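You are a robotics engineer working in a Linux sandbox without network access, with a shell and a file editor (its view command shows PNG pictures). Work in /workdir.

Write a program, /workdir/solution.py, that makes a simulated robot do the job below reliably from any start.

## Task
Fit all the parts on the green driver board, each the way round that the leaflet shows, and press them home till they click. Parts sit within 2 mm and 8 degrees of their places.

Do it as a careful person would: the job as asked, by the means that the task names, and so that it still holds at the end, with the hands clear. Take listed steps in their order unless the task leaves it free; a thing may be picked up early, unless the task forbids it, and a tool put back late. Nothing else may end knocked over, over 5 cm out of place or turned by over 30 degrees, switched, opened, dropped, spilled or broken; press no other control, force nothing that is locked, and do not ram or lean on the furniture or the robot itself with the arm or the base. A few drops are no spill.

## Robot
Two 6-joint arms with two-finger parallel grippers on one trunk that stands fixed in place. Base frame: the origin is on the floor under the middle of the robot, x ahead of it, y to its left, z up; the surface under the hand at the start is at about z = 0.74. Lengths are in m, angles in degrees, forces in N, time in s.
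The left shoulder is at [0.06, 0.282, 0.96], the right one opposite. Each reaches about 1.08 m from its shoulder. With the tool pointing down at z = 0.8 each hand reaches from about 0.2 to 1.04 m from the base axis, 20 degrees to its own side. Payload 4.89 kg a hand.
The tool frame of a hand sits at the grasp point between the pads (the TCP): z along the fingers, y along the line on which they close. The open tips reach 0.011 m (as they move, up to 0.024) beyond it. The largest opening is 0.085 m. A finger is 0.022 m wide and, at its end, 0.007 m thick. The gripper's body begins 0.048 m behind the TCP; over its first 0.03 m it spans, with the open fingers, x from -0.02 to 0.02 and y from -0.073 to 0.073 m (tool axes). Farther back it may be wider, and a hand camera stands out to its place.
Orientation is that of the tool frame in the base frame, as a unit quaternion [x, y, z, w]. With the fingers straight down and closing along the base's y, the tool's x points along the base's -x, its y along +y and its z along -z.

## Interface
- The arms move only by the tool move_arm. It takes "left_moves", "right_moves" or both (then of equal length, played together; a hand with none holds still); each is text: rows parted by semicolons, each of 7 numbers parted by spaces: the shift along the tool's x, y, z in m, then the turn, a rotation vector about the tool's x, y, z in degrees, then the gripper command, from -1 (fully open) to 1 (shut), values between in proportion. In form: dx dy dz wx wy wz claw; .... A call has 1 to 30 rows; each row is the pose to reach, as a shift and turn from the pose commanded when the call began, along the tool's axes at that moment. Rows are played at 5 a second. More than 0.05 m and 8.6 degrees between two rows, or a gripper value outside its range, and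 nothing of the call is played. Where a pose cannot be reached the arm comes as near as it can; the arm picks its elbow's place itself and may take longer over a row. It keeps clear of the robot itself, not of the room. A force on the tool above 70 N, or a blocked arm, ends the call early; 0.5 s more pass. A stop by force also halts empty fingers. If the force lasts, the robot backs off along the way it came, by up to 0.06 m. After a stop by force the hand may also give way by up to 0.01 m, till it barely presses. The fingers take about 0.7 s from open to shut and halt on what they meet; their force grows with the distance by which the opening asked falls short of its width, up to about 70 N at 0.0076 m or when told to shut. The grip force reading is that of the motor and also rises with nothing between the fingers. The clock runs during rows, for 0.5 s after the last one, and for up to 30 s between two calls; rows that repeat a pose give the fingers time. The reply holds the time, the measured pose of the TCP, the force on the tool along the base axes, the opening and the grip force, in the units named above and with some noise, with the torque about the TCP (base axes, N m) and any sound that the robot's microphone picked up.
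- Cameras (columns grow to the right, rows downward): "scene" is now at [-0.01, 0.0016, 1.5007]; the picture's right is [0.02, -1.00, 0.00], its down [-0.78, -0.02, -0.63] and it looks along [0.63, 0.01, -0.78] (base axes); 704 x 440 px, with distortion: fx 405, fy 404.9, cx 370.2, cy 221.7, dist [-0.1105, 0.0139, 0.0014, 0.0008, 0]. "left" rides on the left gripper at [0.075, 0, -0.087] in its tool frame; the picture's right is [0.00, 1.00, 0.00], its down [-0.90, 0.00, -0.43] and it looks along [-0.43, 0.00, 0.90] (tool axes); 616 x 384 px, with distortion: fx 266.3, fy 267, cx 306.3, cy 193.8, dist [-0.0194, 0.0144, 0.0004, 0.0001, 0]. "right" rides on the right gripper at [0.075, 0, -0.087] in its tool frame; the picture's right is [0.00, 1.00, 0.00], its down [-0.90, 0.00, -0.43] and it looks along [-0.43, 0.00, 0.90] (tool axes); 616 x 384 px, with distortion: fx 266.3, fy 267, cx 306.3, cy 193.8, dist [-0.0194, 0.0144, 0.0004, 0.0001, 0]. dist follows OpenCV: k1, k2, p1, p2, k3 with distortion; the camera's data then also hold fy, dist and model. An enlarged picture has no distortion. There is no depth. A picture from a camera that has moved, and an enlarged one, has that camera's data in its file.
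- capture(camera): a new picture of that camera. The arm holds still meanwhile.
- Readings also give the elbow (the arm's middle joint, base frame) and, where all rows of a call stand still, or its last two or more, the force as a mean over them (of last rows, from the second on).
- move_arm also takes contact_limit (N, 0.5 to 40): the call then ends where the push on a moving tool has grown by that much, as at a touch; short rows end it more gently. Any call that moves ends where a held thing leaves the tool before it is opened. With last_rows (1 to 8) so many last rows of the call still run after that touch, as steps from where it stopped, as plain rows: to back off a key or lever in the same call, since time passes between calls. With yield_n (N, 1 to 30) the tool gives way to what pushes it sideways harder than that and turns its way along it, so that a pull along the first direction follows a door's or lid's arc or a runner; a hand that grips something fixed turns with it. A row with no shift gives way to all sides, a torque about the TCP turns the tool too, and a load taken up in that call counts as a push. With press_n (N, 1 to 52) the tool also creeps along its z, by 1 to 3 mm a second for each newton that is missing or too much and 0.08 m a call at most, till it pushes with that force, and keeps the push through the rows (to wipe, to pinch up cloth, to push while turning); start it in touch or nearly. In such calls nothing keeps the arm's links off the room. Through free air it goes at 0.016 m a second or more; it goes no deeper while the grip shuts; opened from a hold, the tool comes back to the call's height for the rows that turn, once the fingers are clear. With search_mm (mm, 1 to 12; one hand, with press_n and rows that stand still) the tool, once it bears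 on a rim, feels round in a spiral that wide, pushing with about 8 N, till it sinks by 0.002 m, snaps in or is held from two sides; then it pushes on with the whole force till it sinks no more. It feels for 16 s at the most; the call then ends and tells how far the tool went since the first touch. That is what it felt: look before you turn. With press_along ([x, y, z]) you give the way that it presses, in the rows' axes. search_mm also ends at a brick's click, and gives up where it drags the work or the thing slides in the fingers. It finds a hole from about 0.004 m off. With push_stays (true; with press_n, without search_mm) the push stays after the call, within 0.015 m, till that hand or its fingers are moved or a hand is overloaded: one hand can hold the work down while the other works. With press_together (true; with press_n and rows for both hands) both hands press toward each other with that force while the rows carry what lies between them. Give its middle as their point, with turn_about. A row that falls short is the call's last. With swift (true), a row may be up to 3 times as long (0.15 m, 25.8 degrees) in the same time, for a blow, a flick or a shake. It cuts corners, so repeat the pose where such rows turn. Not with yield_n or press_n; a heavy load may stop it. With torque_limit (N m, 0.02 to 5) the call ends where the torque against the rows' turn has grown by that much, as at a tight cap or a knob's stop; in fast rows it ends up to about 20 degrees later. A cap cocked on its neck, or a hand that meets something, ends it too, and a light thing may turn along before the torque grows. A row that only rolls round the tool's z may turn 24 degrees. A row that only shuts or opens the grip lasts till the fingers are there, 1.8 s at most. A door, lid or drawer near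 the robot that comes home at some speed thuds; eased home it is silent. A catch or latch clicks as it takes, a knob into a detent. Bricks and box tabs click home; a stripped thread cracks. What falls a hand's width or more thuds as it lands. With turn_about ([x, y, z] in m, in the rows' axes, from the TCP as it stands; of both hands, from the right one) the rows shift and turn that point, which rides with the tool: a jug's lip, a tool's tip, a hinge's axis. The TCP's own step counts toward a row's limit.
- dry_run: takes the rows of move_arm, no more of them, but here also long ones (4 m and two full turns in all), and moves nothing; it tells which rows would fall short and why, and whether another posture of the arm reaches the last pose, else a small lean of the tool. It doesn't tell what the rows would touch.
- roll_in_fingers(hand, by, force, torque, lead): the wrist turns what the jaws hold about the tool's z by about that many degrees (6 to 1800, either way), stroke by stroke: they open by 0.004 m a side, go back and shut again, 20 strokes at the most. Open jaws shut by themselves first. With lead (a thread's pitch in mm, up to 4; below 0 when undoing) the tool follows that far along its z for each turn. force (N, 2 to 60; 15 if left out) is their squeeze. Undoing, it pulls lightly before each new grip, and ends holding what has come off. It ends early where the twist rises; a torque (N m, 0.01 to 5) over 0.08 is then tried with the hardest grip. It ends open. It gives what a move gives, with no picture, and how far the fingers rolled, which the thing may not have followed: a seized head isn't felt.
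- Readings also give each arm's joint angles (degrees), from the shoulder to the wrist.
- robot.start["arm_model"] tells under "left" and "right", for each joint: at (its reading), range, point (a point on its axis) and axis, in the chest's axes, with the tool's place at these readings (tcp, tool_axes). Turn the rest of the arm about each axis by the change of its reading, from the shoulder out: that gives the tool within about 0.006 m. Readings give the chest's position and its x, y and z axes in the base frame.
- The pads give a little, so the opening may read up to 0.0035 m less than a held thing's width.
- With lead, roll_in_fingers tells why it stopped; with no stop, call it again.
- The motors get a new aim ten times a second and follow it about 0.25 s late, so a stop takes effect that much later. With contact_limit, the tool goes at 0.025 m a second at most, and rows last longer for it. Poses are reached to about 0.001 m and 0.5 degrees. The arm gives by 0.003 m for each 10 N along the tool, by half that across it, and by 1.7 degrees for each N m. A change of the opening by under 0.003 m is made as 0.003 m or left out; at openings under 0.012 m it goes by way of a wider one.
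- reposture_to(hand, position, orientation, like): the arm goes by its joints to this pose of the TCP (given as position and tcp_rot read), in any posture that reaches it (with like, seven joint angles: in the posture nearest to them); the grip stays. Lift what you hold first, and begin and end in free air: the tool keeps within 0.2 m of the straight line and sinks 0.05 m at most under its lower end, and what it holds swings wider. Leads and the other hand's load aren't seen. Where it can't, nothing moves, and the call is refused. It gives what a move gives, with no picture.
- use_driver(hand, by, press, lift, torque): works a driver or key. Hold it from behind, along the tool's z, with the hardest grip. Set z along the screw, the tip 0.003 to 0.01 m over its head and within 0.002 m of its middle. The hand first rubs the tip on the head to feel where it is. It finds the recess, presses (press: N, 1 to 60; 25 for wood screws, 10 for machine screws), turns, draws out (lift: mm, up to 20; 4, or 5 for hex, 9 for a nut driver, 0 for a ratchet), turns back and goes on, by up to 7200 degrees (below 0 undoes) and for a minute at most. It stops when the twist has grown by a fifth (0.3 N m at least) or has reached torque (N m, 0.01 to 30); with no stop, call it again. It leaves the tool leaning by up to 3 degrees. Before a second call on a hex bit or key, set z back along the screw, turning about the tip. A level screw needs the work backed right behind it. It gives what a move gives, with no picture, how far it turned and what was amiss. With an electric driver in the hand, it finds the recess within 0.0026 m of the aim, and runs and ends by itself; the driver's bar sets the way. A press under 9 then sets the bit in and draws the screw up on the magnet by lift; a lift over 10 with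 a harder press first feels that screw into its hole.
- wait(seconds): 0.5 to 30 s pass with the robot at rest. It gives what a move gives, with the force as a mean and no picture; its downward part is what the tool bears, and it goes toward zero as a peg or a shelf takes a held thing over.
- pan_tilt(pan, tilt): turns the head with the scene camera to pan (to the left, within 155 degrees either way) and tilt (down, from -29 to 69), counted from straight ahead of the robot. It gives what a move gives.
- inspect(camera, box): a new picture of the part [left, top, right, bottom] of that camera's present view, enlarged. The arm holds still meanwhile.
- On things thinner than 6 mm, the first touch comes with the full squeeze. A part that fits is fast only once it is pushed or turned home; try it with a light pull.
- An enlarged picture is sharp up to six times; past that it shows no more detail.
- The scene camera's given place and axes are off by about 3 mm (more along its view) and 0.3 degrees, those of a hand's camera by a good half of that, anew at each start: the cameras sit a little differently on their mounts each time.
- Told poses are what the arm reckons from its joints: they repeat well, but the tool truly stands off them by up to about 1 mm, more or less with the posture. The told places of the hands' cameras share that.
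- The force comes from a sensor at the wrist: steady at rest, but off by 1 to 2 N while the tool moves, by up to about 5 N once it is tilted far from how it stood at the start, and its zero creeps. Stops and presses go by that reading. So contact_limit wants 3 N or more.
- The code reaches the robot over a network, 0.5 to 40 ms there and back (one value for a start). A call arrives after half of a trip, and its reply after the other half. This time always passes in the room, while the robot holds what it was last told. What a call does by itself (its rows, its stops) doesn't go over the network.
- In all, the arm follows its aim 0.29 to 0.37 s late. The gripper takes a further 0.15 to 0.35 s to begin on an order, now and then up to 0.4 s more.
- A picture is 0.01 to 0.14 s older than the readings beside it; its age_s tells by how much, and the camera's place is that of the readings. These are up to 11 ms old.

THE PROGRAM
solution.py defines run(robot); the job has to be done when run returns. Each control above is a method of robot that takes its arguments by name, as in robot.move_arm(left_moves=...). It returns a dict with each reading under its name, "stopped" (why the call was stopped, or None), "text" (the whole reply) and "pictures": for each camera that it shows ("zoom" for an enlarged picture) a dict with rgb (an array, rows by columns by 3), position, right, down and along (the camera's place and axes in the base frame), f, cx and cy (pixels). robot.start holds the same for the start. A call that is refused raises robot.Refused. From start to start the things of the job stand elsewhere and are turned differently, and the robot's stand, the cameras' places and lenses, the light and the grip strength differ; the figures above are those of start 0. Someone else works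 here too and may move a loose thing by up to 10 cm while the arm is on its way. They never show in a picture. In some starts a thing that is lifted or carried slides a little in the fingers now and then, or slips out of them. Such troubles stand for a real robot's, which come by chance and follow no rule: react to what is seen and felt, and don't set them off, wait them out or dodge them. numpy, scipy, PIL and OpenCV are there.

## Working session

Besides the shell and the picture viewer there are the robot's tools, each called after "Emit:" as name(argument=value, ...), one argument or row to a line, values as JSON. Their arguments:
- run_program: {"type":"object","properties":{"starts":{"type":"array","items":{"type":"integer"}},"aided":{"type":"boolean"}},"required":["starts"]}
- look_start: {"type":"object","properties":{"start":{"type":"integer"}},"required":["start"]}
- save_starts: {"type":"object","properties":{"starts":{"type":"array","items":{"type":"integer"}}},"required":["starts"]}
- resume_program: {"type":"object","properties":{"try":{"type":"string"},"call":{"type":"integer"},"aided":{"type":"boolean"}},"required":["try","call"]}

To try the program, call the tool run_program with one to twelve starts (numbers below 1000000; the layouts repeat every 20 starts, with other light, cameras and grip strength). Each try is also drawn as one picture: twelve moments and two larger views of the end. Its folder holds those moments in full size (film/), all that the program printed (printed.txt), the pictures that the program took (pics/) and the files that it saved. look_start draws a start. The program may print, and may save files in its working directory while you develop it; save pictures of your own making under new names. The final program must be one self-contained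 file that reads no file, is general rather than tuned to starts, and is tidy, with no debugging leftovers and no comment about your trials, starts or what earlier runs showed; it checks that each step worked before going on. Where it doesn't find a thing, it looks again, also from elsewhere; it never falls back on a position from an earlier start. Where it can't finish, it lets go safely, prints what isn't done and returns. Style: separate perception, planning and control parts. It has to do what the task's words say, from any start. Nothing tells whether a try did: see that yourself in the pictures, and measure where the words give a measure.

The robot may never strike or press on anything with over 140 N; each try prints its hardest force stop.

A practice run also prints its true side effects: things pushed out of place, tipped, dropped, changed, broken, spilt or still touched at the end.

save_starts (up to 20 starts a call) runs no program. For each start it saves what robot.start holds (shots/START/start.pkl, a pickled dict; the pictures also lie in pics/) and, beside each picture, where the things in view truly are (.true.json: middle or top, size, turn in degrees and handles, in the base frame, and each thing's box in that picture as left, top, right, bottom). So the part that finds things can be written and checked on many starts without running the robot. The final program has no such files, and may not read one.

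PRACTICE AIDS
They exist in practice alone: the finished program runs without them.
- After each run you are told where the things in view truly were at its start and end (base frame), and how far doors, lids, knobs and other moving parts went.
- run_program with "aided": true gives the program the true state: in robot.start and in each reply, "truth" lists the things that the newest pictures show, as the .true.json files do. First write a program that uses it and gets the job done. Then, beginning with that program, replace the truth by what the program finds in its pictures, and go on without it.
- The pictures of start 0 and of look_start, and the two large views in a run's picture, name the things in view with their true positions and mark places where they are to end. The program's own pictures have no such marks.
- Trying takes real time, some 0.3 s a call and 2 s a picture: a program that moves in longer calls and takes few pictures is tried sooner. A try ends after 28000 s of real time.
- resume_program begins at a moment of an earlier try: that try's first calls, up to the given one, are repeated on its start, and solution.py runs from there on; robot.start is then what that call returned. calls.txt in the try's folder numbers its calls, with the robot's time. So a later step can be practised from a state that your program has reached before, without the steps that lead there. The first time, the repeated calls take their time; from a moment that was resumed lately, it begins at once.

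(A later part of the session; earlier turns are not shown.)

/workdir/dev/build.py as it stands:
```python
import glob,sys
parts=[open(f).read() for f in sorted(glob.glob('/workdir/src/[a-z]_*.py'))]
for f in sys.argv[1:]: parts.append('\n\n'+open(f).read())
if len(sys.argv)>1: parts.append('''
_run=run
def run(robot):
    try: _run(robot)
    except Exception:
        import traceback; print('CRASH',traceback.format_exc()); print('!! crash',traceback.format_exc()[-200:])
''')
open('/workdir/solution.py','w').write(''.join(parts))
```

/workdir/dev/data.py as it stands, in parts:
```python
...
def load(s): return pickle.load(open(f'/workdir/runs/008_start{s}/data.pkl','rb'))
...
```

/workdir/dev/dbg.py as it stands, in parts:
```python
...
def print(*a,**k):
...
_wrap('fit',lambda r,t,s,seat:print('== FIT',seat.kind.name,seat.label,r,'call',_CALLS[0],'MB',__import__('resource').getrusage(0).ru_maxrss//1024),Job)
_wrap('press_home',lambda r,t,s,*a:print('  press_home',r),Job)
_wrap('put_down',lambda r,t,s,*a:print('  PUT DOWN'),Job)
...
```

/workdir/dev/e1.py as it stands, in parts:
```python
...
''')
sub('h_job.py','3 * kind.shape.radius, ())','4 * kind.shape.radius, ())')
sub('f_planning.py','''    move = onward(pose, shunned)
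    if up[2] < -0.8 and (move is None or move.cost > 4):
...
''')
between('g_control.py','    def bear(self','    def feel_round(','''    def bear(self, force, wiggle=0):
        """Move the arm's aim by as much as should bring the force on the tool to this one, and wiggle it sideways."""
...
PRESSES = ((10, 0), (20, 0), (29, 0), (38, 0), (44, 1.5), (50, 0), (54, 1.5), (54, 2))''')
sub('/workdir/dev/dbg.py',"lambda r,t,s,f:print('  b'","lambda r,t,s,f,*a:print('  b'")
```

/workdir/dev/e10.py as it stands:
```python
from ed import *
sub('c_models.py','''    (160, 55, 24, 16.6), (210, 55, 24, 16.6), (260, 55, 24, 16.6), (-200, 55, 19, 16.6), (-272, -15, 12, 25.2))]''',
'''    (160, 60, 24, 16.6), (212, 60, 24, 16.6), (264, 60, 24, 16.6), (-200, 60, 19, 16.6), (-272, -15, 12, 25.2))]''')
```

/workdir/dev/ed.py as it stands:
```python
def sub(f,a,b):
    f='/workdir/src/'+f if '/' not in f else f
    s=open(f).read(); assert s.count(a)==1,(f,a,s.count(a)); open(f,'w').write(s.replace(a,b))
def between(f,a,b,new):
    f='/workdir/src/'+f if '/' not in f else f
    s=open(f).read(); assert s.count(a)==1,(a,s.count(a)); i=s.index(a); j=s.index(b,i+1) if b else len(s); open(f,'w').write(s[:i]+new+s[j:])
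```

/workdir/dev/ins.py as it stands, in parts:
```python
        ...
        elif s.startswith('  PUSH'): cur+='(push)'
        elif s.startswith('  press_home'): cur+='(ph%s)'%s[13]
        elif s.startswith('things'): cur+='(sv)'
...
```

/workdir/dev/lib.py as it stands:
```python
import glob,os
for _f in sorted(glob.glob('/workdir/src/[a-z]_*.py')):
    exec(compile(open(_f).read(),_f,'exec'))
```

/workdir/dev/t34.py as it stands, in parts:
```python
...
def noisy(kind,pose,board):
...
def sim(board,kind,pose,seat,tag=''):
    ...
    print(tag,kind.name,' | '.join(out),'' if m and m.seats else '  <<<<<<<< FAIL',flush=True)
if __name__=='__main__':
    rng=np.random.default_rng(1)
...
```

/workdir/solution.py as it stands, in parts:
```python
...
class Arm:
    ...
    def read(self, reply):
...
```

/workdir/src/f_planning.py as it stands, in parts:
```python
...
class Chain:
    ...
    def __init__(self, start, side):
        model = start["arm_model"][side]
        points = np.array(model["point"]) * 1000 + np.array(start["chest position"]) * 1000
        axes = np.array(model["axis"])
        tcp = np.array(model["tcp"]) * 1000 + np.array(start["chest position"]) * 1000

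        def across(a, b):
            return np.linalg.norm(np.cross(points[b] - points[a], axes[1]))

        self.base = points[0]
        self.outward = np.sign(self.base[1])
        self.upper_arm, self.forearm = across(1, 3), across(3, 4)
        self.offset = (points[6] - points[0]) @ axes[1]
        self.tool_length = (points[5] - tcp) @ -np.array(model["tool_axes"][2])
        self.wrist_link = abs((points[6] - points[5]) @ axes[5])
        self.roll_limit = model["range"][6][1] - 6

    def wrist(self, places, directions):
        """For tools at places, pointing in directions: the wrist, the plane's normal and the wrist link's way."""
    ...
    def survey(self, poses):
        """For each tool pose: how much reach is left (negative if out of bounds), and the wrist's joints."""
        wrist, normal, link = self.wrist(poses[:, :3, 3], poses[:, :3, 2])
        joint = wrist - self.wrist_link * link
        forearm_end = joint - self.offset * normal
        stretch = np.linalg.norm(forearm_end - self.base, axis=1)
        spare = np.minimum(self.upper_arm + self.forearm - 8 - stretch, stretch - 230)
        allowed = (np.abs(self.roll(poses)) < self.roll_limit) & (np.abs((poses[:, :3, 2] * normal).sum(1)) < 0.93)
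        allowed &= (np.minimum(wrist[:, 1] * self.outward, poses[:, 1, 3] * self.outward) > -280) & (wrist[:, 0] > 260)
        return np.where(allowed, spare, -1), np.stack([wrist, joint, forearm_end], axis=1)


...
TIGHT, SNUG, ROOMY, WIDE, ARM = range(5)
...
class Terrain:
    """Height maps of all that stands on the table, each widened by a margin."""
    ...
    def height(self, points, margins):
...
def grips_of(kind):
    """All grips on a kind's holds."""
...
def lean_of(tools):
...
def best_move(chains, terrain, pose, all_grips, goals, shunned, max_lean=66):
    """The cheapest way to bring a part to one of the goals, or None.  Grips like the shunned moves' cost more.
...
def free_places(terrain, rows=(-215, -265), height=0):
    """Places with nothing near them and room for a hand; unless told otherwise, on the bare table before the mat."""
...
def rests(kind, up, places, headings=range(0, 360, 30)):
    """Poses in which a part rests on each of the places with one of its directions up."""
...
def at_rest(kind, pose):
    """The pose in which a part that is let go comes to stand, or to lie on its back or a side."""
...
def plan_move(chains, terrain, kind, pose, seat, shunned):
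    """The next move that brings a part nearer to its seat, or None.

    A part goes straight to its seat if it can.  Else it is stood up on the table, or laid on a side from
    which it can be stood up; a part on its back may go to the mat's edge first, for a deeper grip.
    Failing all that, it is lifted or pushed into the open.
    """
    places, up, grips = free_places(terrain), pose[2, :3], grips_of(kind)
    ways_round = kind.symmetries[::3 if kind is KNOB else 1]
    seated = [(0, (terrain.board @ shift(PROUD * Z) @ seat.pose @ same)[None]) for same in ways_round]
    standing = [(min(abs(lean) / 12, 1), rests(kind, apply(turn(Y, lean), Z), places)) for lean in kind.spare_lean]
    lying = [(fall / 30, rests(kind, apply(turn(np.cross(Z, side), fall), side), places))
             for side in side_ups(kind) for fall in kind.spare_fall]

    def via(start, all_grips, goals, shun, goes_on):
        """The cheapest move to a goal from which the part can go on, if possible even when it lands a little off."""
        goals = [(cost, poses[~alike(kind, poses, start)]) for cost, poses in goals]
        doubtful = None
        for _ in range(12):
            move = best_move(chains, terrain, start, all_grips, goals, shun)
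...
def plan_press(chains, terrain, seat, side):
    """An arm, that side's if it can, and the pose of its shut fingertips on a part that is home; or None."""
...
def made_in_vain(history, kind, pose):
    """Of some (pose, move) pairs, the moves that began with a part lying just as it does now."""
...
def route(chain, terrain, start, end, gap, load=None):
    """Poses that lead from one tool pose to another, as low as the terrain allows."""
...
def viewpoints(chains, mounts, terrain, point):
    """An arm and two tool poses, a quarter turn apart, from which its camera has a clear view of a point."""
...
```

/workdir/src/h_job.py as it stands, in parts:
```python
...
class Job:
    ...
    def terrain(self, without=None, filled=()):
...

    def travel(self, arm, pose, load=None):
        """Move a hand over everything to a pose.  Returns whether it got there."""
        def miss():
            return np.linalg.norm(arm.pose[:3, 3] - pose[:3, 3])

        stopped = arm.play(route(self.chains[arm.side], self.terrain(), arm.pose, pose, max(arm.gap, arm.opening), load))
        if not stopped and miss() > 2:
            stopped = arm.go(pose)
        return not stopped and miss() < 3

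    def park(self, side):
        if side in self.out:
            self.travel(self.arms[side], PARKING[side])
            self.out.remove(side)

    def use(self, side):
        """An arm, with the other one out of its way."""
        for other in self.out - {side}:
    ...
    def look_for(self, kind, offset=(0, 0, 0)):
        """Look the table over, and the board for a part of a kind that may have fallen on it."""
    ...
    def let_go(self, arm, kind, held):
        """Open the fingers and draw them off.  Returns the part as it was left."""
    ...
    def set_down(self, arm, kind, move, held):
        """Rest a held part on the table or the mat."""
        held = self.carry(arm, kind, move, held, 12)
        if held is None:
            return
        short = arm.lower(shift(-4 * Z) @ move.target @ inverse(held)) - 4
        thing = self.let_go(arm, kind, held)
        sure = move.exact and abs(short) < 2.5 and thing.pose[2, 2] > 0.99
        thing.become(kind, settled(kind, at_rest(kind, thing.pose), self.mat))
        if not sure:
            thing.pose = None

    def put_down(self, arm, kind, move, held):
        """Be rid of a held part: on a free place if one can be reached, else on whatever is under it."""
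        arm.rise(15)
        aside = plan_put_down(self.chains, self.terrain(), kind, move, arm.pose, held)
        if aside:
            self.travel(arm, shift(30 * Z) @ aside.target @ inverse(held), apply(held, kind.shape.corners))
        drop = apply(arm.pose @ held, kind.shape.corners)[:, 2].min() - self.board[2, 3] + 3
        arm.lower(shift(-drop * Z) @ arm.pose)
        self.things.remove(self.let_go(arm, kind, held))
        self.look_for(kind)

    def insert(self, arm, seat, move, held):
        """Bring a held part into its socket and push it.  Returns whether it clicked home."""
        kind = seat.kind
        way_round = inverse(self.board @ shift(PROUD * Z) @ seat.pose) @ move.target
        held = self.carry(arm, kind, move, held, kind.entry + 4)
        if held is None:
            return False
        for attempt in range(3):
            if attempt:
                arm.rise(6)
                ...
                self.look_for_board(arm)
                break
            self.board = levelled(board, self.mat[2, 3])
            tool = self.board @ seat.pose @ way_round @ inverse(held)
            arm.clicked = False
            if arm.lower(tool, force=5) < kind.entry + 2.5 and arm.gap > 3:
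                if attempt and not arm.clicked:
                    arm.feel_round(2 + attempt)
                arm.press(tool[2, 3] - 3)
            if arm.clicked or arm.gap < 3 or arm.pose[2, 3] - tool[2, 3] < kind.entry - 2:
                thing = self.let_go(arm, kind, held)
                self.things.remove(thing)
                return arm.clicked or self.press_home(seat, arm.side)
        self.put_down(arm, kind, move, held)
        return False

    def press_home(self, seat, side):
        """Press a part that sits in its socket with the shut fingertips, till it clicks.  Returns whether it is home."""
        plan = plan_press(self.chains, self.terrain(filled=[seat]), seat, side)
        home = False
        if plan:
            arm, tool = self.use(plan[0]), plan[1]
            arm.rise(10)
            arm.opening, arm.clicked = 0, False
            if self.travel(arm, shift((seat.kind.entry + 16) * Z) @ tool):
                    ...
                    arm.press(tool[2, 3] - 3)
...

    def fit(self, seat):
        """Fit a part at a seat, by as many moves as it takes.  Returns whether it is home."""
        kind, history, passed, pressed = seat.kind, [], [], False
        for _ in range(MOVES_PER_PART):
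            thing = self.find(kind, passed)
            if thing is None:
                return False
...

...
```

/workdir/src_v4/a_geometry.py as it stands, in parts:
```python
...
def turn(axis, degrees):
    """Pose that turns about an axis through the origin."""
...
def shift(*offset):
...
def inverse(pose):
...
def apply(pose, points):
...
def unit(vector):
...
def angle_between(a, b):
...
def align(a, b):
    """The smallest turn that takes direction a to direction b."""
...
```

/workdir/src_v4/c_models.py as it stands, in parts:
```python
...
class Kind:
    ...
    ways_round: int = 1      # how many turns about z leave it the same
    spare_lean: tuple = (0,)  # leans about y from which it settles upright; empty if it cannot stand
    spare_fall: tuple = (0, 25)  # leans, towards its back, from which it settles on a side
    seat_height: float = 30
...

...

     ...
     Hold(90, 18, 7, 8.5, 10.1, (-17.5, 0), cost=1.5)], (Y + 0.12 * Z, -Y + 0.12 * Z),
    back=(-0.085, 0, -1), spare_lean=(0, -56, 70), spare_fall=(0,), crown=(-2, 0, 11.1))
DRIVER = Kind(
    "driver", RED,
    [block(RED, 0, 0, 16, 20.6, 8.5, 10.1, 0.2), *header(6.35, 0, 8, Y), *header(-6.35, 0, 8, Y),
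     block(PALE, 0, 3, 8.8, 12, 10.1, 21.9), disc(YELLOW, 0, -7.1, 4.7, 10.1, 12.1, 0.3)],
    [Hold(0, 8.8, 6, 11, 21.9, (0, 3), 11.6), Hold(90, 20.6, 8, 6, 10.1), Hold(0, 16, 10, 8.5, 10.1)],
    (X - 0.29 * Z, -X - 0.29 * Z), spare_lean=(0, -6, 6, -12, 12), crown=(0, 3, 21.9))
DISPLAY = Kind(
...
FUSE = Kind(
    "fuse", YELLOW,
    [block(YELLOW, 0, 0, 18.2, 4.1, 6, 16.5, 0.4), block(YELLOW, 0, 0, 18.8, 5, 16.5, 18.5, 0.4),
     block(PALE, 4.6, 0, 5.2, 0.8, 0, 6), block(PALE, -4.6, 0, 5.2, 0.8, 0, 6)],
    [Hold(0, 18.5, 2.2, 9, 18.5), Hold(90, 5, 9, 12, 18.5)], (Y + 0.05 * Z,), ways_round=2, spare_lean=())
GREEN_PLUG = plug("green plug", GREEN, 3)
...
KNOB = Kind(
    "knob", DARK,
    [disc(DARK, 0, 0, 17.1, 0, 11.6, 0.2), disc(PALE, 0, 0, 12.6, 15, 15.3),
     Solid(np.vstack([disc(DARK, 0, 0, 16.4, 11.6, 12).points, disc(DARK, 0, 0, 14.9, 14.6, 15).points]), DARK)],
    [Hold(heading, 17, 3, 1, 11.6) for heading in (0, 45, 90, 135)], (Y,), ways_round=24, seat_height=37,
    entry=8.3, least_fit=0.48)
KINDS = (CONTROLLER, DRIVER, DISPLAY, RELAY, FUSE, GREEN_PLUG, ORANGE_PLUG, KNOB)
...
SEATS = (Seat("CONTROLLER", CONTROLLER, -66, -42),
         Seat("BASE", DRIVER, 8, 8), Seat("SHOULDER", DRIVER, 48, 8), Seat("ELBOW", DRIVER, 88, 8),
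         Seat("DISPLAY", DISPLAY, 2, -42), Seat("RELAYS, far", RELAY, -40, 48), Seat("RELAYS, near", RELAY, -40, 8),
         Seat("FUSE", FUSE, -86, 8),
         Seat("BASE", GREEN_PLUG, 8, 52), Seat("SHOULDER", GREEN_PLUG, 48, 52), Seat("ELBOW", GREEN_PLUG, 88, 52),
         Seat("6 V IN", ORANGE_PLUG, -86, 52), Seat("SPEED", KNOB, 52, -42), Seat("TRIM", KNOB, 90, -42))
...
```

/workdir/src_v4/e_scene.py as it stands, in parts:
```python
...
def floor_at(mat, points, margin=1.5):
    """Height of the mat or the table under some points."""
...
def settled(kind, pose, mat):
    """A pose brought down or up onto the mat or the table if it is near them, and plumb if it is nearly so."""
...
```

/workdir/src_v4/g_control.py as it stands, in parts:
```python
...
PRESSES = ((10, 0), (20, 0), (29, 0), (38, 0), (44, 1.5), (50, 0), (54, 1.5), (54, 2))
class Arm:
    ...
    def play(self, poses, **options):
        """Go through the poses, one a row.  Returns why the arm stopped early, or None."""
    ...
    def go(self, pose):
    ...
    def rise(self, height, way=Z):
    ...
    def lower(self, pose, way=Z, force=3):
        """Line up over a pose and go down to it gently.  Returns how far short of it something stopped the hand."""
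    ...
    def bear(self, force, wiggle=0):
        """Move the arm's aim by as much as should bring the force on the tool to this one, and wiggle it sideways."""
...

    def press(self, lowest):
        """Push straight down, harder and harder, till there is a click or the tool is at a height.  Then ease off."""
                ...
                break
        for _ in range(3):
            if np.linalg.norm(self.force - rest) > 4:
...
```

```bash
cd /workdir/dev && cat > tmp_ed.py <<'EOF'
from ed import *
sub('f_planning.py','''        self.roll_limit = model["range"][6][1] - 6
''','''        self.roll_limit = model["range"][6][1] - 6
        self.barred = []  # tool poses that the arm has failed to get to
''')
sub('f_planning.py','''        return np.where(allowed, spare, -1), np.stack([wrist, joint, forearm_end], axis=1)
''','''        allowed &= np.linalg.norm(wrist[:, :2] - self.base[:2] * (1, -1), axis=1) > 310  # from the other arm's turret
        for pose in self.barred:
            off = np.abs(poses - pose)
            allowed &= (off[:, :3, 3].max(1) > 45) | (off[:, :3, :3].max((1, 2)) > 0.3)
        return np.where(allowed, spare, -1), np.stack([wrist, joint, forearm_end], axis=1)
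''')
between('h_job.py','    def travel(','    def park(','''    def travel(self, arm, pose, load=None):
        """Move a hand over everything to a pose.  Returns whether it got there; if it cannot, plans shun that pose."""
        def miss():
            return np.linalg.norm(arm.pose[:3, 3] - pose[:3, 3])

        chain = self.chains[arm.side]
        stopped = arm.play(route(chain, self.terrain(), arm.pose, pose, max(arm.gap, arm.opening), load))
        if not stopped and miss() > 2:
            stopped = arm.go(pose)
        if stopped and load is not None:  # The load may have slipped out, which is no fault of the pose.
            return False
        if stopped or miss() > 3:
            chain.barred.append(pose)
            return False
        return True

''')
sub('h_job.py','''        kind, history, passed, pressed = seat.kind, [], [], False
''','''        kind, history, passed, pressed = seat.kind, [], [], False
        for chain in self.chains.values():
            chain.barred.clear()
''')
sub('h_job.py','''                arm.press(tool[2, 3] - 3)
            if arm.clicked or arm.gap''','''                arm.press(tool[2, 3], kind.entry)
            if arm.clicked or arm.gap''')
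sub('h_job.py','''                thing = self.let_go(arm, kind, held)
                self.things.remove(thing)
                return arm.clicked or self.press_home(seat, arm.side)
''','''                self.things.remove(self.let_go(arm, kind, held))
                return self.press_home(seat, arm.side, arm.clicked)
''')
sub('h_job.py','''"""Bring a held part into its socket and push it.  Returns whether it clicked home."""''','''"""Bring a held part into its socket and push it.  Returns whether it is home."""''')
between('h_job.py','    def press_home(','    def fit(','''    def press_home(self, seat, side, clicked=False):
        """Press a part in its socket with the shut fingertips till it has clicked and is right down.

        Returns whether it is home.  A part can click while it still stands proud, so the click alone is not enough.
        """
        plan = plan_press(self.chains, self.terrain(filled=[seat]), seat, side)
        home = clicked
        if plan:
            arm, tool = self.use(plan[0]), plan[1]
            arm.rise(10)
            arm.opening, arm.clicked = 0, clicked
            if self.travel(arm, shift((seat.kind.entry + 16) * Z) @ tool):
                home = -1.5 < arm.lower(shift(-2 * Z) @ tool, force=4) - 2 < seat.kind.entry + 1
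                if home:
                    arm.press(tool[2, 3], 0.4)
                    home = arm.clicked or abs(arm.pose[2, 3] - tool[2, 3]) < 1
                arm.rise(20)
        if not home:
            self.look_for(seat.kind)
        return home

''')
between('g_control.py','    def press(self','        for _ in range(3):','''    def press(self, home, play):
        """Push straight down, harder and harder, and then ease off.

        The push ends once there has been a click and the tool is within some play of a height, or well past that height.
        """
        rest = self.force
        for force, wiggle in PRESSES:
            if self.pose[2, 3] - home < (play if self.clicked else -3) or self.bear(rest + force * Z, wiggle):
                break
''')
sub('/workdir/dev/dbg.py',"print('  press_home',r)","print('  press_home',r,'clicked before' if a[2:] and a[2] else '')")
sub('/workdir/dev/ins.py',"cur+='(ph%s)'%s[13]","cur+='' if 'True clicked' in s else '(ph%s)'%s[13]")
EOF
python tmp_ed.py; python - <<'EOF'
from t34 import *
p=pickle.load(open(glob.glob('/workdir/runs/020_start71/d056*.pkl')[0],'rb')); v=p['views'][0]
sim(v['mat'],FUSE,settled(FUSE,p['pose'],v['mat']),SEATS[7])
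# can every seat be pressed on every board place?
for bx in (610,760):
  for by in (-45,105):
    b=shift(bx,by,740)@turn(Z,-90)
    print(bx,by,[[ (lambda r:r and r[0][0])(plan_press(chains,Terrain(b,b,SEATS[:i+1] if o else SEATS,[]),s,'left')) for i,s in enumerate(SEATS)].count(None) for o in (1,0)])
EOF
awk '/driver ELBOW/{p=1} p{print} /FIT driver ELBOW/{exit}' ../runs/020_start75/log.txt | grep -E "PLAN|recog|STOP|confirm None|things" | cut -c1-200
```

```text
 fuse l w18 3/2 c0.9 (-210,-215) z0.0 1s | l w18 57/29 c3.3 (-86,8) z1.0 0s 
610 -45 [0, 0]
610 105 [0, 0]
760 -45 [0, 0]
760 105 [0, 0]
 305.3 PLAN driver ELBOW ('right', 'table', 'w', 20.6, '', 'lean', 3.0, 4.0, 'cam', 0.1, 'up', [0.96, 0.0, -0.28], 'to', [439.0, -282.0, 750.0], 'cost', 0.64) 1.4
 337.6 recognise driver q 0.6 at [279.0, -216.5, 7.1] off [0.2, 1.7, -1.4] up [0.96, -0.0, -0.29] d036 1.8
 337.6 PLAN driver ELBOW ('right', 'table', 'w', 20.6, '', 'lean', 32.0, 63.0, 'cam', -0.5, 'up', [0.21, 0.0, 0.98], 'to', [394.0, -271.0, 741.0], 'cost', 4.04) 0.4
 358.0   STOP right stopped in row 27 (right hand): the held thing left the tool; the commanded pose is now the measured one
 368.2 things 11 G168,-58 G160,-3 B-211,-3 G236,-43 B-240,59 D243,-152 R315,-243 Y-317,-9 D204,-102 O-119,120 B-314,-85 d038
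 383.3 recognise driver q 0.79 at [314.4, -246.0, 8.5] off [-1.4, -0.1, -0.5] up [0.0, 0.84, -0.54] d040 3.3
 383.3 PLAN driver ELBOW ('right', 'table', 'w', 16, '', 'lean', 8.0, 8.0, 'cam', 0.1, 'up', [0.0, 0.84, -0.54], 'to', [399.0, -265.0, 754.0], 'cost', 0.52) 5.4
 416.6 recognise driver q 0.8 at [278.2, -266.4, 8.9] off [3.9, 6.6, -2.0] up [-0.0, 0.85, -0.53] d043 6.7
 416.6 PLAN driver ELBOW ('right', 'table', 'w', 16, '', 'lean', 8.0, 8.0, 'cam', 0.1, 'up', [-0.0, 0.85, -0.53], 'to', [402.0, -268.0, 754.0], 'cost', 0.51) 3.4
 449.2 recognise driver q 0.69 at [278.5, -265.0, 8.3] off [6.6, 3.8, -2.7] up [-0.0, 0.85, -0.53] d046 6.7
 449.2 PLAN driver ELBOW ('right', 'table', 'w', 16, '', 'lean', 8.0, 8.0, 'cam', 0.1, 'up', [-0.0, 0.85, -0.53], 'to', [404.0, -273.0, 754.0], 'cost', 0.51) 3.4
 481.1 recognise driver q 0.75 at [278.9, -265.1, 8.7] off [7.6, 0.2, -2.3] up [-0.0, 0.84, -0.54] d049 6.2
 481.1 PLAN driver ELBOW ('right', 'table', 'w', 16, '', 'lean', 8.0, 8.0, 'cam', 0.1, 'up', [-0.0, 0.84, -0.54], 'to', [402.0, -278.0, 754.0], 'cost', 0.51) 3.3
 512.9 recognise driver q 0.61 at [278.8, -266.2, 8.2] off [5.4, -3.0, -2.7] up [-0.0, 0.84, -0.54] d052 7.0
 512.9 PLAN driver ELBOW ('right', 'table', 'w', 16, '', 'lean', 8.0, 8.0, 'cam', 0.1, 'up', [-0.0, 0.84, -0.54], 'to', [404.0, -273.0, 754.0], 'cost', 0.52) 3.6
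 546.6 recognise driver q 0.7 at [278.4, -265.1, 9.0] off [7.6, -0.0, -2.0] up [0.0, 0.85, -0.53] d055 6.0
 546.6 PLAN driver ELBOW ('right', 'table', 'w', 16.7, 'LOOSE', 'lean', 25.0, 25.0, 'cam', 0.4, 'up', [0.0, 0.85, -0.53], 'to', [402.0, -268.0, 754.0], 'cost', 1.14) 3.1
 578.0 recognise driver q 0.75 at [278.5, -266.6, 9.1] off [5.0, 3.7, -1.8] up [-0.0, 0.85, -0.53] d057 6.4
 578.0 PLAN driver ELBOW ('right', 'table', 'w', 16, '', 'lean', 8.0, 8.0, 'cam', -0.1, 'up', [-0.0, 0.85, -0.53], 'to', [399.0, -265.0, 754.0], 'cost', 1.01) 5.3
 619.2 recognise driver q 0.79 at [278.4, -266.5, 8.7] off [3.0, 5.1, -2.2] up [-0.0, 0.85, -0.53] d060 7.0
 619.2 PLAN driver ELBOW ('right', 'table', 'w', 16, '', 'lean', 8.0, 8.0, 'cam', -0.1, 'up', [-0.0, 0.85, -0.53], 'to', [402.0, -268.0, 754.0], 'cost', 1.01) 3.2
 643.5   STOP right stopped in row 7 (right hand): the held thing left the tool; the commanded pose is now the measured one
 655.1 things 11 G168,-58 G160,-4 B-211,-3 G236,-43 B-241,59 R302,-288 D243,-152 Y-317,-8 D204,-107 O-119,119 B-314,-86 d062
 669.8 recognise driver q 0.72 at [299.6, -289.1, 10.5] off [0.1, 1.8, 1.5] up [-0.0, -0.99, -0.13] d064 2.0
 669.8 PLAN driver ELBOW ('right', 'table', 'w', 16, '', 'lean', 52.0, 45.0, 'cam', 0.8, 'up', [0.0, 0.0, 1.0], 'to', [394.0, -273.0, 740.0], 'cost', 2.47) 0.7
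 694.5 PLAN driver ELBOW ('left', 'seat', 'w', 8.8, '', 'lean', 0.0, 0.0, 'cam', 0.0, 'up', [0.0, 0.0, 1.0], 'to', [669.0, -82.0, 772.0], 'cost', 0.91) 0.1
```

```bash
cd /workdir/dev && cat > t46.py <<'EOF'
from util import *
from scipy.spatial import ConvexHull
import re,collections
def com(k):
    v=[];c=[]
    for s in k.solids:
        lo,hi=s.bounds; v.append(np.prod(hi-lo)); c.append((lo+hi)/2)
    return np.average(c,0,v)
def stable(k):
    P=k.shape.corners if k is not KNOB else k.shape.points
    P=np.vstack([s.corners if len(s.points)==8 else s.points for s in k.solids])
    h=ConvexHull(P); c=com(k); out=[]
    for n in np.unique(h.equations.round(4),axis=0):
        on=P[np.abs(P@n[:3]+n[3])<0.02]; q=apply(align(-n[:3],Z),on-c)
        try: e=ConvexHull(q[:,:2]).equations
        except: continue
        m=-e[:,2].max()
        if m>0: out.append((-n[:3],np.degrees(np.arctan2(m,-q[0,2]))))
    return out
if __name__=='__main__':
    seen=collections.defaultdict(collections.Counter)
    for f in glob.glob('/workdir/runs/0[12]*/log.txt'):
        for l in open(f):
            m=re.search(r'recognise (.*) q ([\d.]+) at \[.*, .*, (.*)\] off .* up \[(.*)\]',l)
            if m and float(m[2])>.5: seen[m[1]][tuple((np.array(eval(m[4]))*5).round()/5+0)]+=1
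    for k in KINDS[:7]:
        print(k.name,com(k).round(1),' '.join('%s:%.0f'%((u.round(2)+0).tolist(),a) for u,a in stable(k)).replace(', ',','))
        print('    seen',' '.join('%s:%d'%(np.round(u,1).tolist(),n) for u,n in seen[k.name].most_common(14)).replace(', ',','))
EOF
python t46.py
```

```text
controller [-3.4  0.   9.1] [1.0,0.0,0.0]:2 [0.0,1.0,0.0]:4 [0.0,0.0,1.0]:41 [0.0,-1.0,0.0]:4 [-0.07,0.0,-1.0]:37 [-0.92,0.0,0.4]:1 [-1.0,0.0,0.0]:1
    seen [0.0,0.0,1.0]:49 [0.0,0.0,-1.0]:11 [0.4,0.0,0.8]:2 [0.2,-0.2,1.0]:2 [0.2,0.0,1.0]:2 [0.4,-0.2,0.8]:1 [-0.2,0.0,-1.0]:1
driver [ 0.   1.6 12.9] [0.96,0.0,-0.29]:36 [0.0,0.85,-0.53]:31 [0.0,0.0,1.0]:27 [0.0,0.0,-1.0]:26 [0.0,-0.99,-0.11]:24 [-0.96,0.0,-0.29]:36
    seen [1.0,0.0,-0.2]:140 [0.0,0.0,1.0]:93 [0.0,0.8,-0.6]:8 [-1.0,0.0,-0.2]:7 [1.0,0.0,-0.4]:3 [0.0,-1.0,-0.2]:2 [0.2,0.0,1.0]:1 [0.6,-0.2,-0.8]:1 [0.0,-0.4,1.0]:1 [0.0,-0.2,1.0]:1 [0.0,-0.8,-0.4]:1
display [ 0.  -0.2  9.8] [1.0,0.0,0.0]:1 [0.98,0.0,0.22]:7 [0.8,-0.14,0.59]:8 [0.0,1.0,0.03]:3 [0.0,0.98,0.19]:6 [0.0,0.0,1.0]:45 [0.0,0.0,-1.0]:73 [0.0,-0.98,0.19]:6 [0.0,-1.0,0.0]:1 [-0.8,-0.14,0.59]:8 [-0.98,0.0,0.22]:7 [-1.0,0.0,0.0]:1
    seen [0.0,0.0,1.0]:27 [0.4,0.0,1.0]:6 [0.4,0.2,0.8]:3 [0.0,0.4,1.0]:3 [-0.6,0.0,0.8]:2
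relay [ 0.   0.  15.8] [1.0,0.0,0.0]:43 [0.0,1.0,0.0]:38 [0.0,0.0,1.0]:21 [0.0,0.0,-1.0]:44 [0.0,-1.0,0.0]:38 [-1.0,0.0,0.0]:43
    seen [1.0,0.0,0.0]:78 [0.0,0.0,1.0]:33 [-1.0,0.0,0.0]:28 [0.0,-1.0,0.0]:1 [0.0,-0.4,1.0]:1 [1.0,0.0,-0.4]:1 [0.0,0.0,-1.0]:1
fuse [ 0.  0. 12.] [1.0,0.0,0.03]:14 [0.0,1.0,0.04]:63 [0.0,0.0,1.0]:2 [0.0,0.0,-1.0]:21 [0.0,-1.0,0.04]:63 [-1.0,0.0,0.03]:14
    seen [0.0,1.0,0.0]:80 [0.0,-1.0,0.0]:14 [-0.4,0.8,0.0]:5 [0.0,0.0,1.0]:3 [0.0,1.0,0.2]:2 [0.4,0.0,0.8]:1 [0.2,1.0,0.0]:1 [-0.6,0.2,0.8]:1 [-0.4,-0.2,1.0]:1 [-0.2,-0.2,1.0]:1 [-0.2,-1.0,0.4]:1 [-0.8,0.0,-0.6]:1 [0.4,-0.2,0.8]:1 [-0.4,0.2,0.8]:1
green plug [ 0.  -0.  10.8] [1.0,0.0,0.0]:33 [0.0,1.0,0.0]:39 [0.0,0.0,1.0]:11 [0.0,0.0,-1.0]:2 [0.0,-0.04,-1.0]:3 [0.0,-1.0,0.0]:17 [-1.0,0.0,0.0]:33
    seen [0.0,1.0,0.0]:143 [0.0,0.0,1.0]:5 [0.0,0.0,-1.0]:1 [0.0,-1.0,0.0]:1 [1.0,0.0,0.0]:1
orange plug [ 0.  -0.  10.9] [1.0,0.0,0.0]:44 [0.0,1.0,0.0]:39 [0.0,0.0,1.0]:11 [0.0,0.0,-1.0]:2 [0.0,-0.04,-1.0]:3 [0.0,-1.0,0.0]:17 [-1.0,0.0,0.0]:44
    seen [1.0,0.0,0.0]:48 [0.0,0.0,1.0]:2 [0.0,1.0,0.0]:2 [0.0,0.0,-1.0]:1
```

```bash
cd /workdir/dev && python - <<'EOF'
from ed import *
sub('c_models.py','''    (X - 0.29 * Z, -X - 0.29 * Z), spare_lean=(0, -6, 6, -12, 12), crown=(0, 3, 21.9))''','''    (X - 0.29 * Z, -X - 0.29 * Z, Y - 0.62 * Z, -Y - 0.11 * Z), spare_lean=(0, -6, 6, -12, 12), crown=(0, 3, 21.9))''')
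EOF
cat > t47.py <<'EOF'
from t34 import *
from t46 import stable
rng=np.random.default_rng(int(sys.argv[1]))
ST={k:[u for u,a in stable(k) if a>3.5] for k in KINDS[:7]}; ST[KNOB]=[Z,-Z,Y]
def true_rest(kind,pose):
    if kind is KNOB: return at_rest(kind,pose)
    up=min(ST[kind],key=lambda u:angle_between(u,pose[2,:3]))
    if angle_between(up,pose[2,:3])>6: return at_rest(kind,pose)
    return pose
def sim2(board,kind,pose,seat):
    out=[]; hist=[]
    for i in range(9):
        T=Terrain(board,board,SEATS[:SEATS.index(seat)],[])
        if viewpoints(chains,mounts,T,apply(pose,kind.shape.middle)) is None: out.append('NOVIEW')
        t=time.process_time(); m=plan_move(chains,T,kind,pose,seat,made_in_vain(hist,kind,pose))
        out.append('NONE' if m is None else '%s w%.0f%s %d/%d c%.1f (%.0f,%.0f) %s %.0fs'%(m.side[0],m.width,'' if m.exact else 'L',lean_of(pose@m.grip),lean_of(m.target@m.grip),m.cost,*apply(inverse(board)@m.target,kind.shape.middle)[:2],','.join('%.1f'%x for x in m.target[2,:3]),time.process_time()-t))
        if m is None or m.seats: break
        hist.append((pose,m)); pose=noisy(kind,true_rest(kind,m.target),board)
    return bool(m and m.seats),out
for seat in [SEATS[i] for i in eval(sys.argv[2])]:
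    k=seat.kind
    for up in ST[k]:
        res=[]
        while len(res)<int(sys.argv[3]):
            board=shift(rng.uniform(610,760),rng.uniform(-45,105),740)@turn(Z,-90)
            p=np.array([rng.uniform(-315,315),rng.uniform(-280,140),0]); p[2]=floor_at(board,apply(board,p))-740
            pose=rests(k,up,apply(board,[p]),[rng.uniform(0,360)])[0]
            T=Terrain(board,board,[],[]); c=apply(pose,k.shape.corners)
            if T.height(c,SNUG).max()>740+p[2]+.1 or T.height(c,TIGHT).min()<740+p[2]-.1 or pose[0,3]<340: continue
            ok,out=sim2(board,k,pose,seat); res.append(len(out) if ok else 'F')
            if not ok and res.count('F')<2: print('     ',board[:2,3].round(),p.round(),' | '.join(out[:4]),flush=True)
        print(k.name,up.round(2)+0,*res,flush=True)
EOF
(timeout 560 python t47.py 1 "(1,4,12)" 4 > ../tmp/s1.txt 2>&1 & timeout 560 python t47.py 2 "(0,7,5,8,11)" 4 > ../tmp/s2.txt 2>&1; wait); cat ../tmp/s1.txt ../tmp/s2.txt | cut -c1-270
```

```text
driver [ 0.96  0.   -0.29] 3 2 2 2
controller [0. 1. 0.] 2 2 2 2
controller [0. 0. 1.] 1 1 1 1
controller [ 0. -1.  0.] 2 2 2 3
controller [-0.07  0.   -1.  ] 4 3 3 2
      [649.  25.] [ 201. -231.    0.] r w5L 0/0 c0.3 (210,-215) 1.0,0.0,0.0 1s | r w5L 0/0 c0.3 (210,-215) 1.0,0.0,0.0 1s | r w5L 0/0 c0.3 (210,-215) 1.0,0.0,0.0 1s | r w5L 0/0 c0.3 (210,-215) 1.0,0.0,0.0 1s
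fuse [1.   0.   0.03] 2 2 F 1
fuse [0.   1.   0.04] 2 2 1 2
fuse [ 0.  0. -1.] 2 2 2 2
fuse [ 0.   -1.    0.04] 2 2 1 2
      [621.   2.] [ 142. -236.    0.] r w5L 0/0 c0.3 (140,-215) -1.0,0.0,0.0 1s | r w5L 0/0 c0.3 (140,-215) -1.0,0.0,0.0 1s | r w6L 0/0 c0.4 (140,-215) -1.0,0.0,0.0 2s | r w6L 0/0 c0.4 (140,-215) -1.0,0.0,0.0 1s
fuse [-1.    0.    0.03] 1 2 1 F
relay [1. 0. 0.] 3 3 2 2
relay [0. 1. 0.] 2 2 2 3
relay [0. 0. 1.] 1 1 1 1
relay [ 0.  0. -1.] 3 3 3 3
relay [ 0. -1.  0.] 2 2 3 2
relay [-1.  0.  0.] 2 3 2 2
green plug [1. 0. 0.] 2 2 2 2
green plug [0. 1. 0.] 4 2 3 2
green plug [0. 0. 1.] 1 1 1 1
green plug [ 0. -1.  0.] 2 3 2 2
green plug [-1.  0.  0.] 3 2 2 2
orange plug [1. 0. 0.] 3 2 2 2
orange plug [0. 1. 0.] 2 2 3 2
orange plug [0. 0. 1.] 1 1 1 1
orange plug [ 0. -1.  0.] 3 2 3 2
orange plug [-1.  0.  0.] 2 2 2 2
```

```bash
cd /workdir/dev && cat > t48.py <<'EOF'
from t34 import *
board=shift(660,5,740)@turn(Z,-90); T=Terrain(board,board,[],[])
k=DRIVER
for up in (unit(Y-.62*Z),unit(-Y-.11*Z)):
  for h in (0,90,180,270):
    pose=rests(k,up,apply(board,[(140,-215,0)]),[h])[0]
    places=free_places(T); res=[]
    t=time.process_time()
    for name,u in (('stand',Z),('st12',apply(turn(X,25),Z)),('st-12',apply(turn(X,-25),Z)),('back',-Z),('X',unit(k.sides[0])),('Y',unit(k.sides[2])),('-Y',unit(k.sides[3]))):
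        m=best_move(chains,T,pose,grips_of(k),[(0,rests(k,u,places))],())
        res.append(name+(':-' if m is None else ':w%.0f %d/%d c%.1f'%(m.width,lean_of(pose@m.grip),lean_of(m.target@m.grip),m.cost)))
    print(up.round(2),h,*res,'%.1fs'%(time.process_time()-t),flush=True)
t=time.process_time(); m=plan_move(chains,T,k,rests(k,unit(Y-.62*Z),apply(board,[(140,-215,0)]),[0])[0],SEATS[1],[]); print(m.target[2,:3].round(2),time.process_time()-t)
EOF
timeout 400 python t48.py
```

```text
[ 0.    0.85 -0.53] 0 stand:- st12:- st-12:w16 56/40 c2.1 back:w16 23/34 c0.9 X:- Y:w16 1/1 c0.5 -Y:- 1.1s
[ 0.    0.85 -0.53] 90 stand:- st12:- st-12:w16 51/45 c2.2 back:w16 23/34 c0.8 X:- Y:w16 1/1 c0.5 -Y:- 0.7s
[ 0.    0.85 -0.53] 180 stand:- st12:- st-12:w16 56/40 c2.1 back:w16 23/34 c0.8 X:- Y:w16 1/1 c0.5 -Y:- 0.7s
[ 0.    0.85 -0.53] 270 stand:- st12:- st-12:w16 36/59 c2.4 back:w16 33/25 c0.8 X:- Y:w16 1/1 c0.5 -Y:- 0.7s
[-0.   -0.99 -0.11] 0 stand:w16 51/45 c2.3 st12:w16 46/24 c1.3 st-12:- back:w16 43/40 c1.4 X:- Y:- -Y:w16 1/1 c0.5 0.8s
[-0.   -0.99 -0.11] 90 stand:w16 36/59 c2.6 st12:w16 26/45 c1.3 st-12:- back:w16 43/40 c1.4 X:- Y:- -Y:w16 1/1 c0.5 0.7s
[-0.   -0.99 -0.11] 180 stand:w16 56/40 c2.3 st12:w16 46/24 c1.3 st-12:- back:w16 43/40 c1.4 X:- Y:- -Y:w16 1/1 c0.5 0.8s
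[-0.   -0.99 -0.11] 270 stand:w16 51/45 c2.3 st12:w16 46/24 c1.3 st-12:- back:w16 28/54 c1.6 X:- Y:- -Y:w16 1/1 c0.5 0.8s
[ 0.    0.85 -0.53] 98.84441745800001
```

```bash
cd /workdir/dev && python - <<'EOF'
from ed import *
sub('c_models.py','''    spare_lean: tuple = (0,)  # leans about y from which it settles upright; empty if it cannot stand
''','''    spare_lean: tuple = ((0, 0),)  # leans about x and y from which it settles upright; empty if it cannot stand
''')
sub('c_models.py','spare_lean=(0, -56, 70)','spare_lean=((0, 0), (0, -56), (0, 70))')
sub('c_models.py',', spare_lean=(0, -6, 6, -12, 12), crown',',\n    spare_lean=((0, 0), (0, -6), (0, 6), (0, -12), (0, 12), (-20, 0)), crown')
sub('c_models.py','(Y + 0.05 * Z,), ways_round=2, spare_lean=())','(Y + 0.05 * Z, X + 0.03 * Z),\n    ways_round=2, spare_lean=())')
sub('f_planning.py','''    standing = [(min(abs(lean) / 12, 1), rests(kind, apply(turn(Y, lean), Z), places)) for lean in kind.spare_lean]
''','''    standing = [(min(np.hypot(x, y) / 12, 1), rests(kind, apply(turn(X, x) @ turn(Y, y), Z), places))
                for x, y in kind.spare_lean]
''')
EOF
(timeout 560 python t47.py 1 "(1,12,7)" 4 > ../tmp/s1.txt 2>&1 & timeout 560 python t47.py 2 "(4,)" 3 > ../tmp/s2.txt 2>&1; wait); cat ../tmp/s1.txt ../tmp/s2.txt | cut -c1-270
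```

```text
driver [ 0.96  0.   -0.29] 3 2 2 2
driver [ 0.    0.85 -0.53] 2 2 2 2
driver [0. 0. 1.] 1 1 1 1
driver [ 0.  0. -1.] 3 3 3 3
driver [ 0.   -0.99 -0.11] 2 2 2 2
driver [-0.96  0.   -0.29] 2 2 2 3
knob [0. 0. 1.] 1 1 1 1
knob [ 0.  0. -1.] 3 3 3 3
knob [0. 1. 0.] 2 3 3 2
fuse [1.   0.   0.03] 2 2 1 2
fuse [0.   1.   0.04] 1 1 1 1
fuse [ 0.  0. -1.] 2 2 2 2
fuse [ 0.   -1.    0.04] 1 2 2 2
fuse [-1.    0.    0.03] 2 1 1 2
display [0.98 0.   0.22] 2 2 2
display [ 0.8  -0.14  0.59] 2 2 1
display [0.   0.98 0.19] 2 2 2
display [0. 0. 1.] 1 1 1
display [ 0.  0. -1.] 4 4 3
display [ 0.   -0.98  0.19] 2 2 2
display [-0.8  -0.14  0.59] 1 1 1
display [-0.98  0.    0.22] 2 2 2
```

```bash
cd /workdir/dev && python build.py dbg.py && python -c "import ast;ast.parse(open('/workdir/solution.py').read())"
```

```text
(no output)
```

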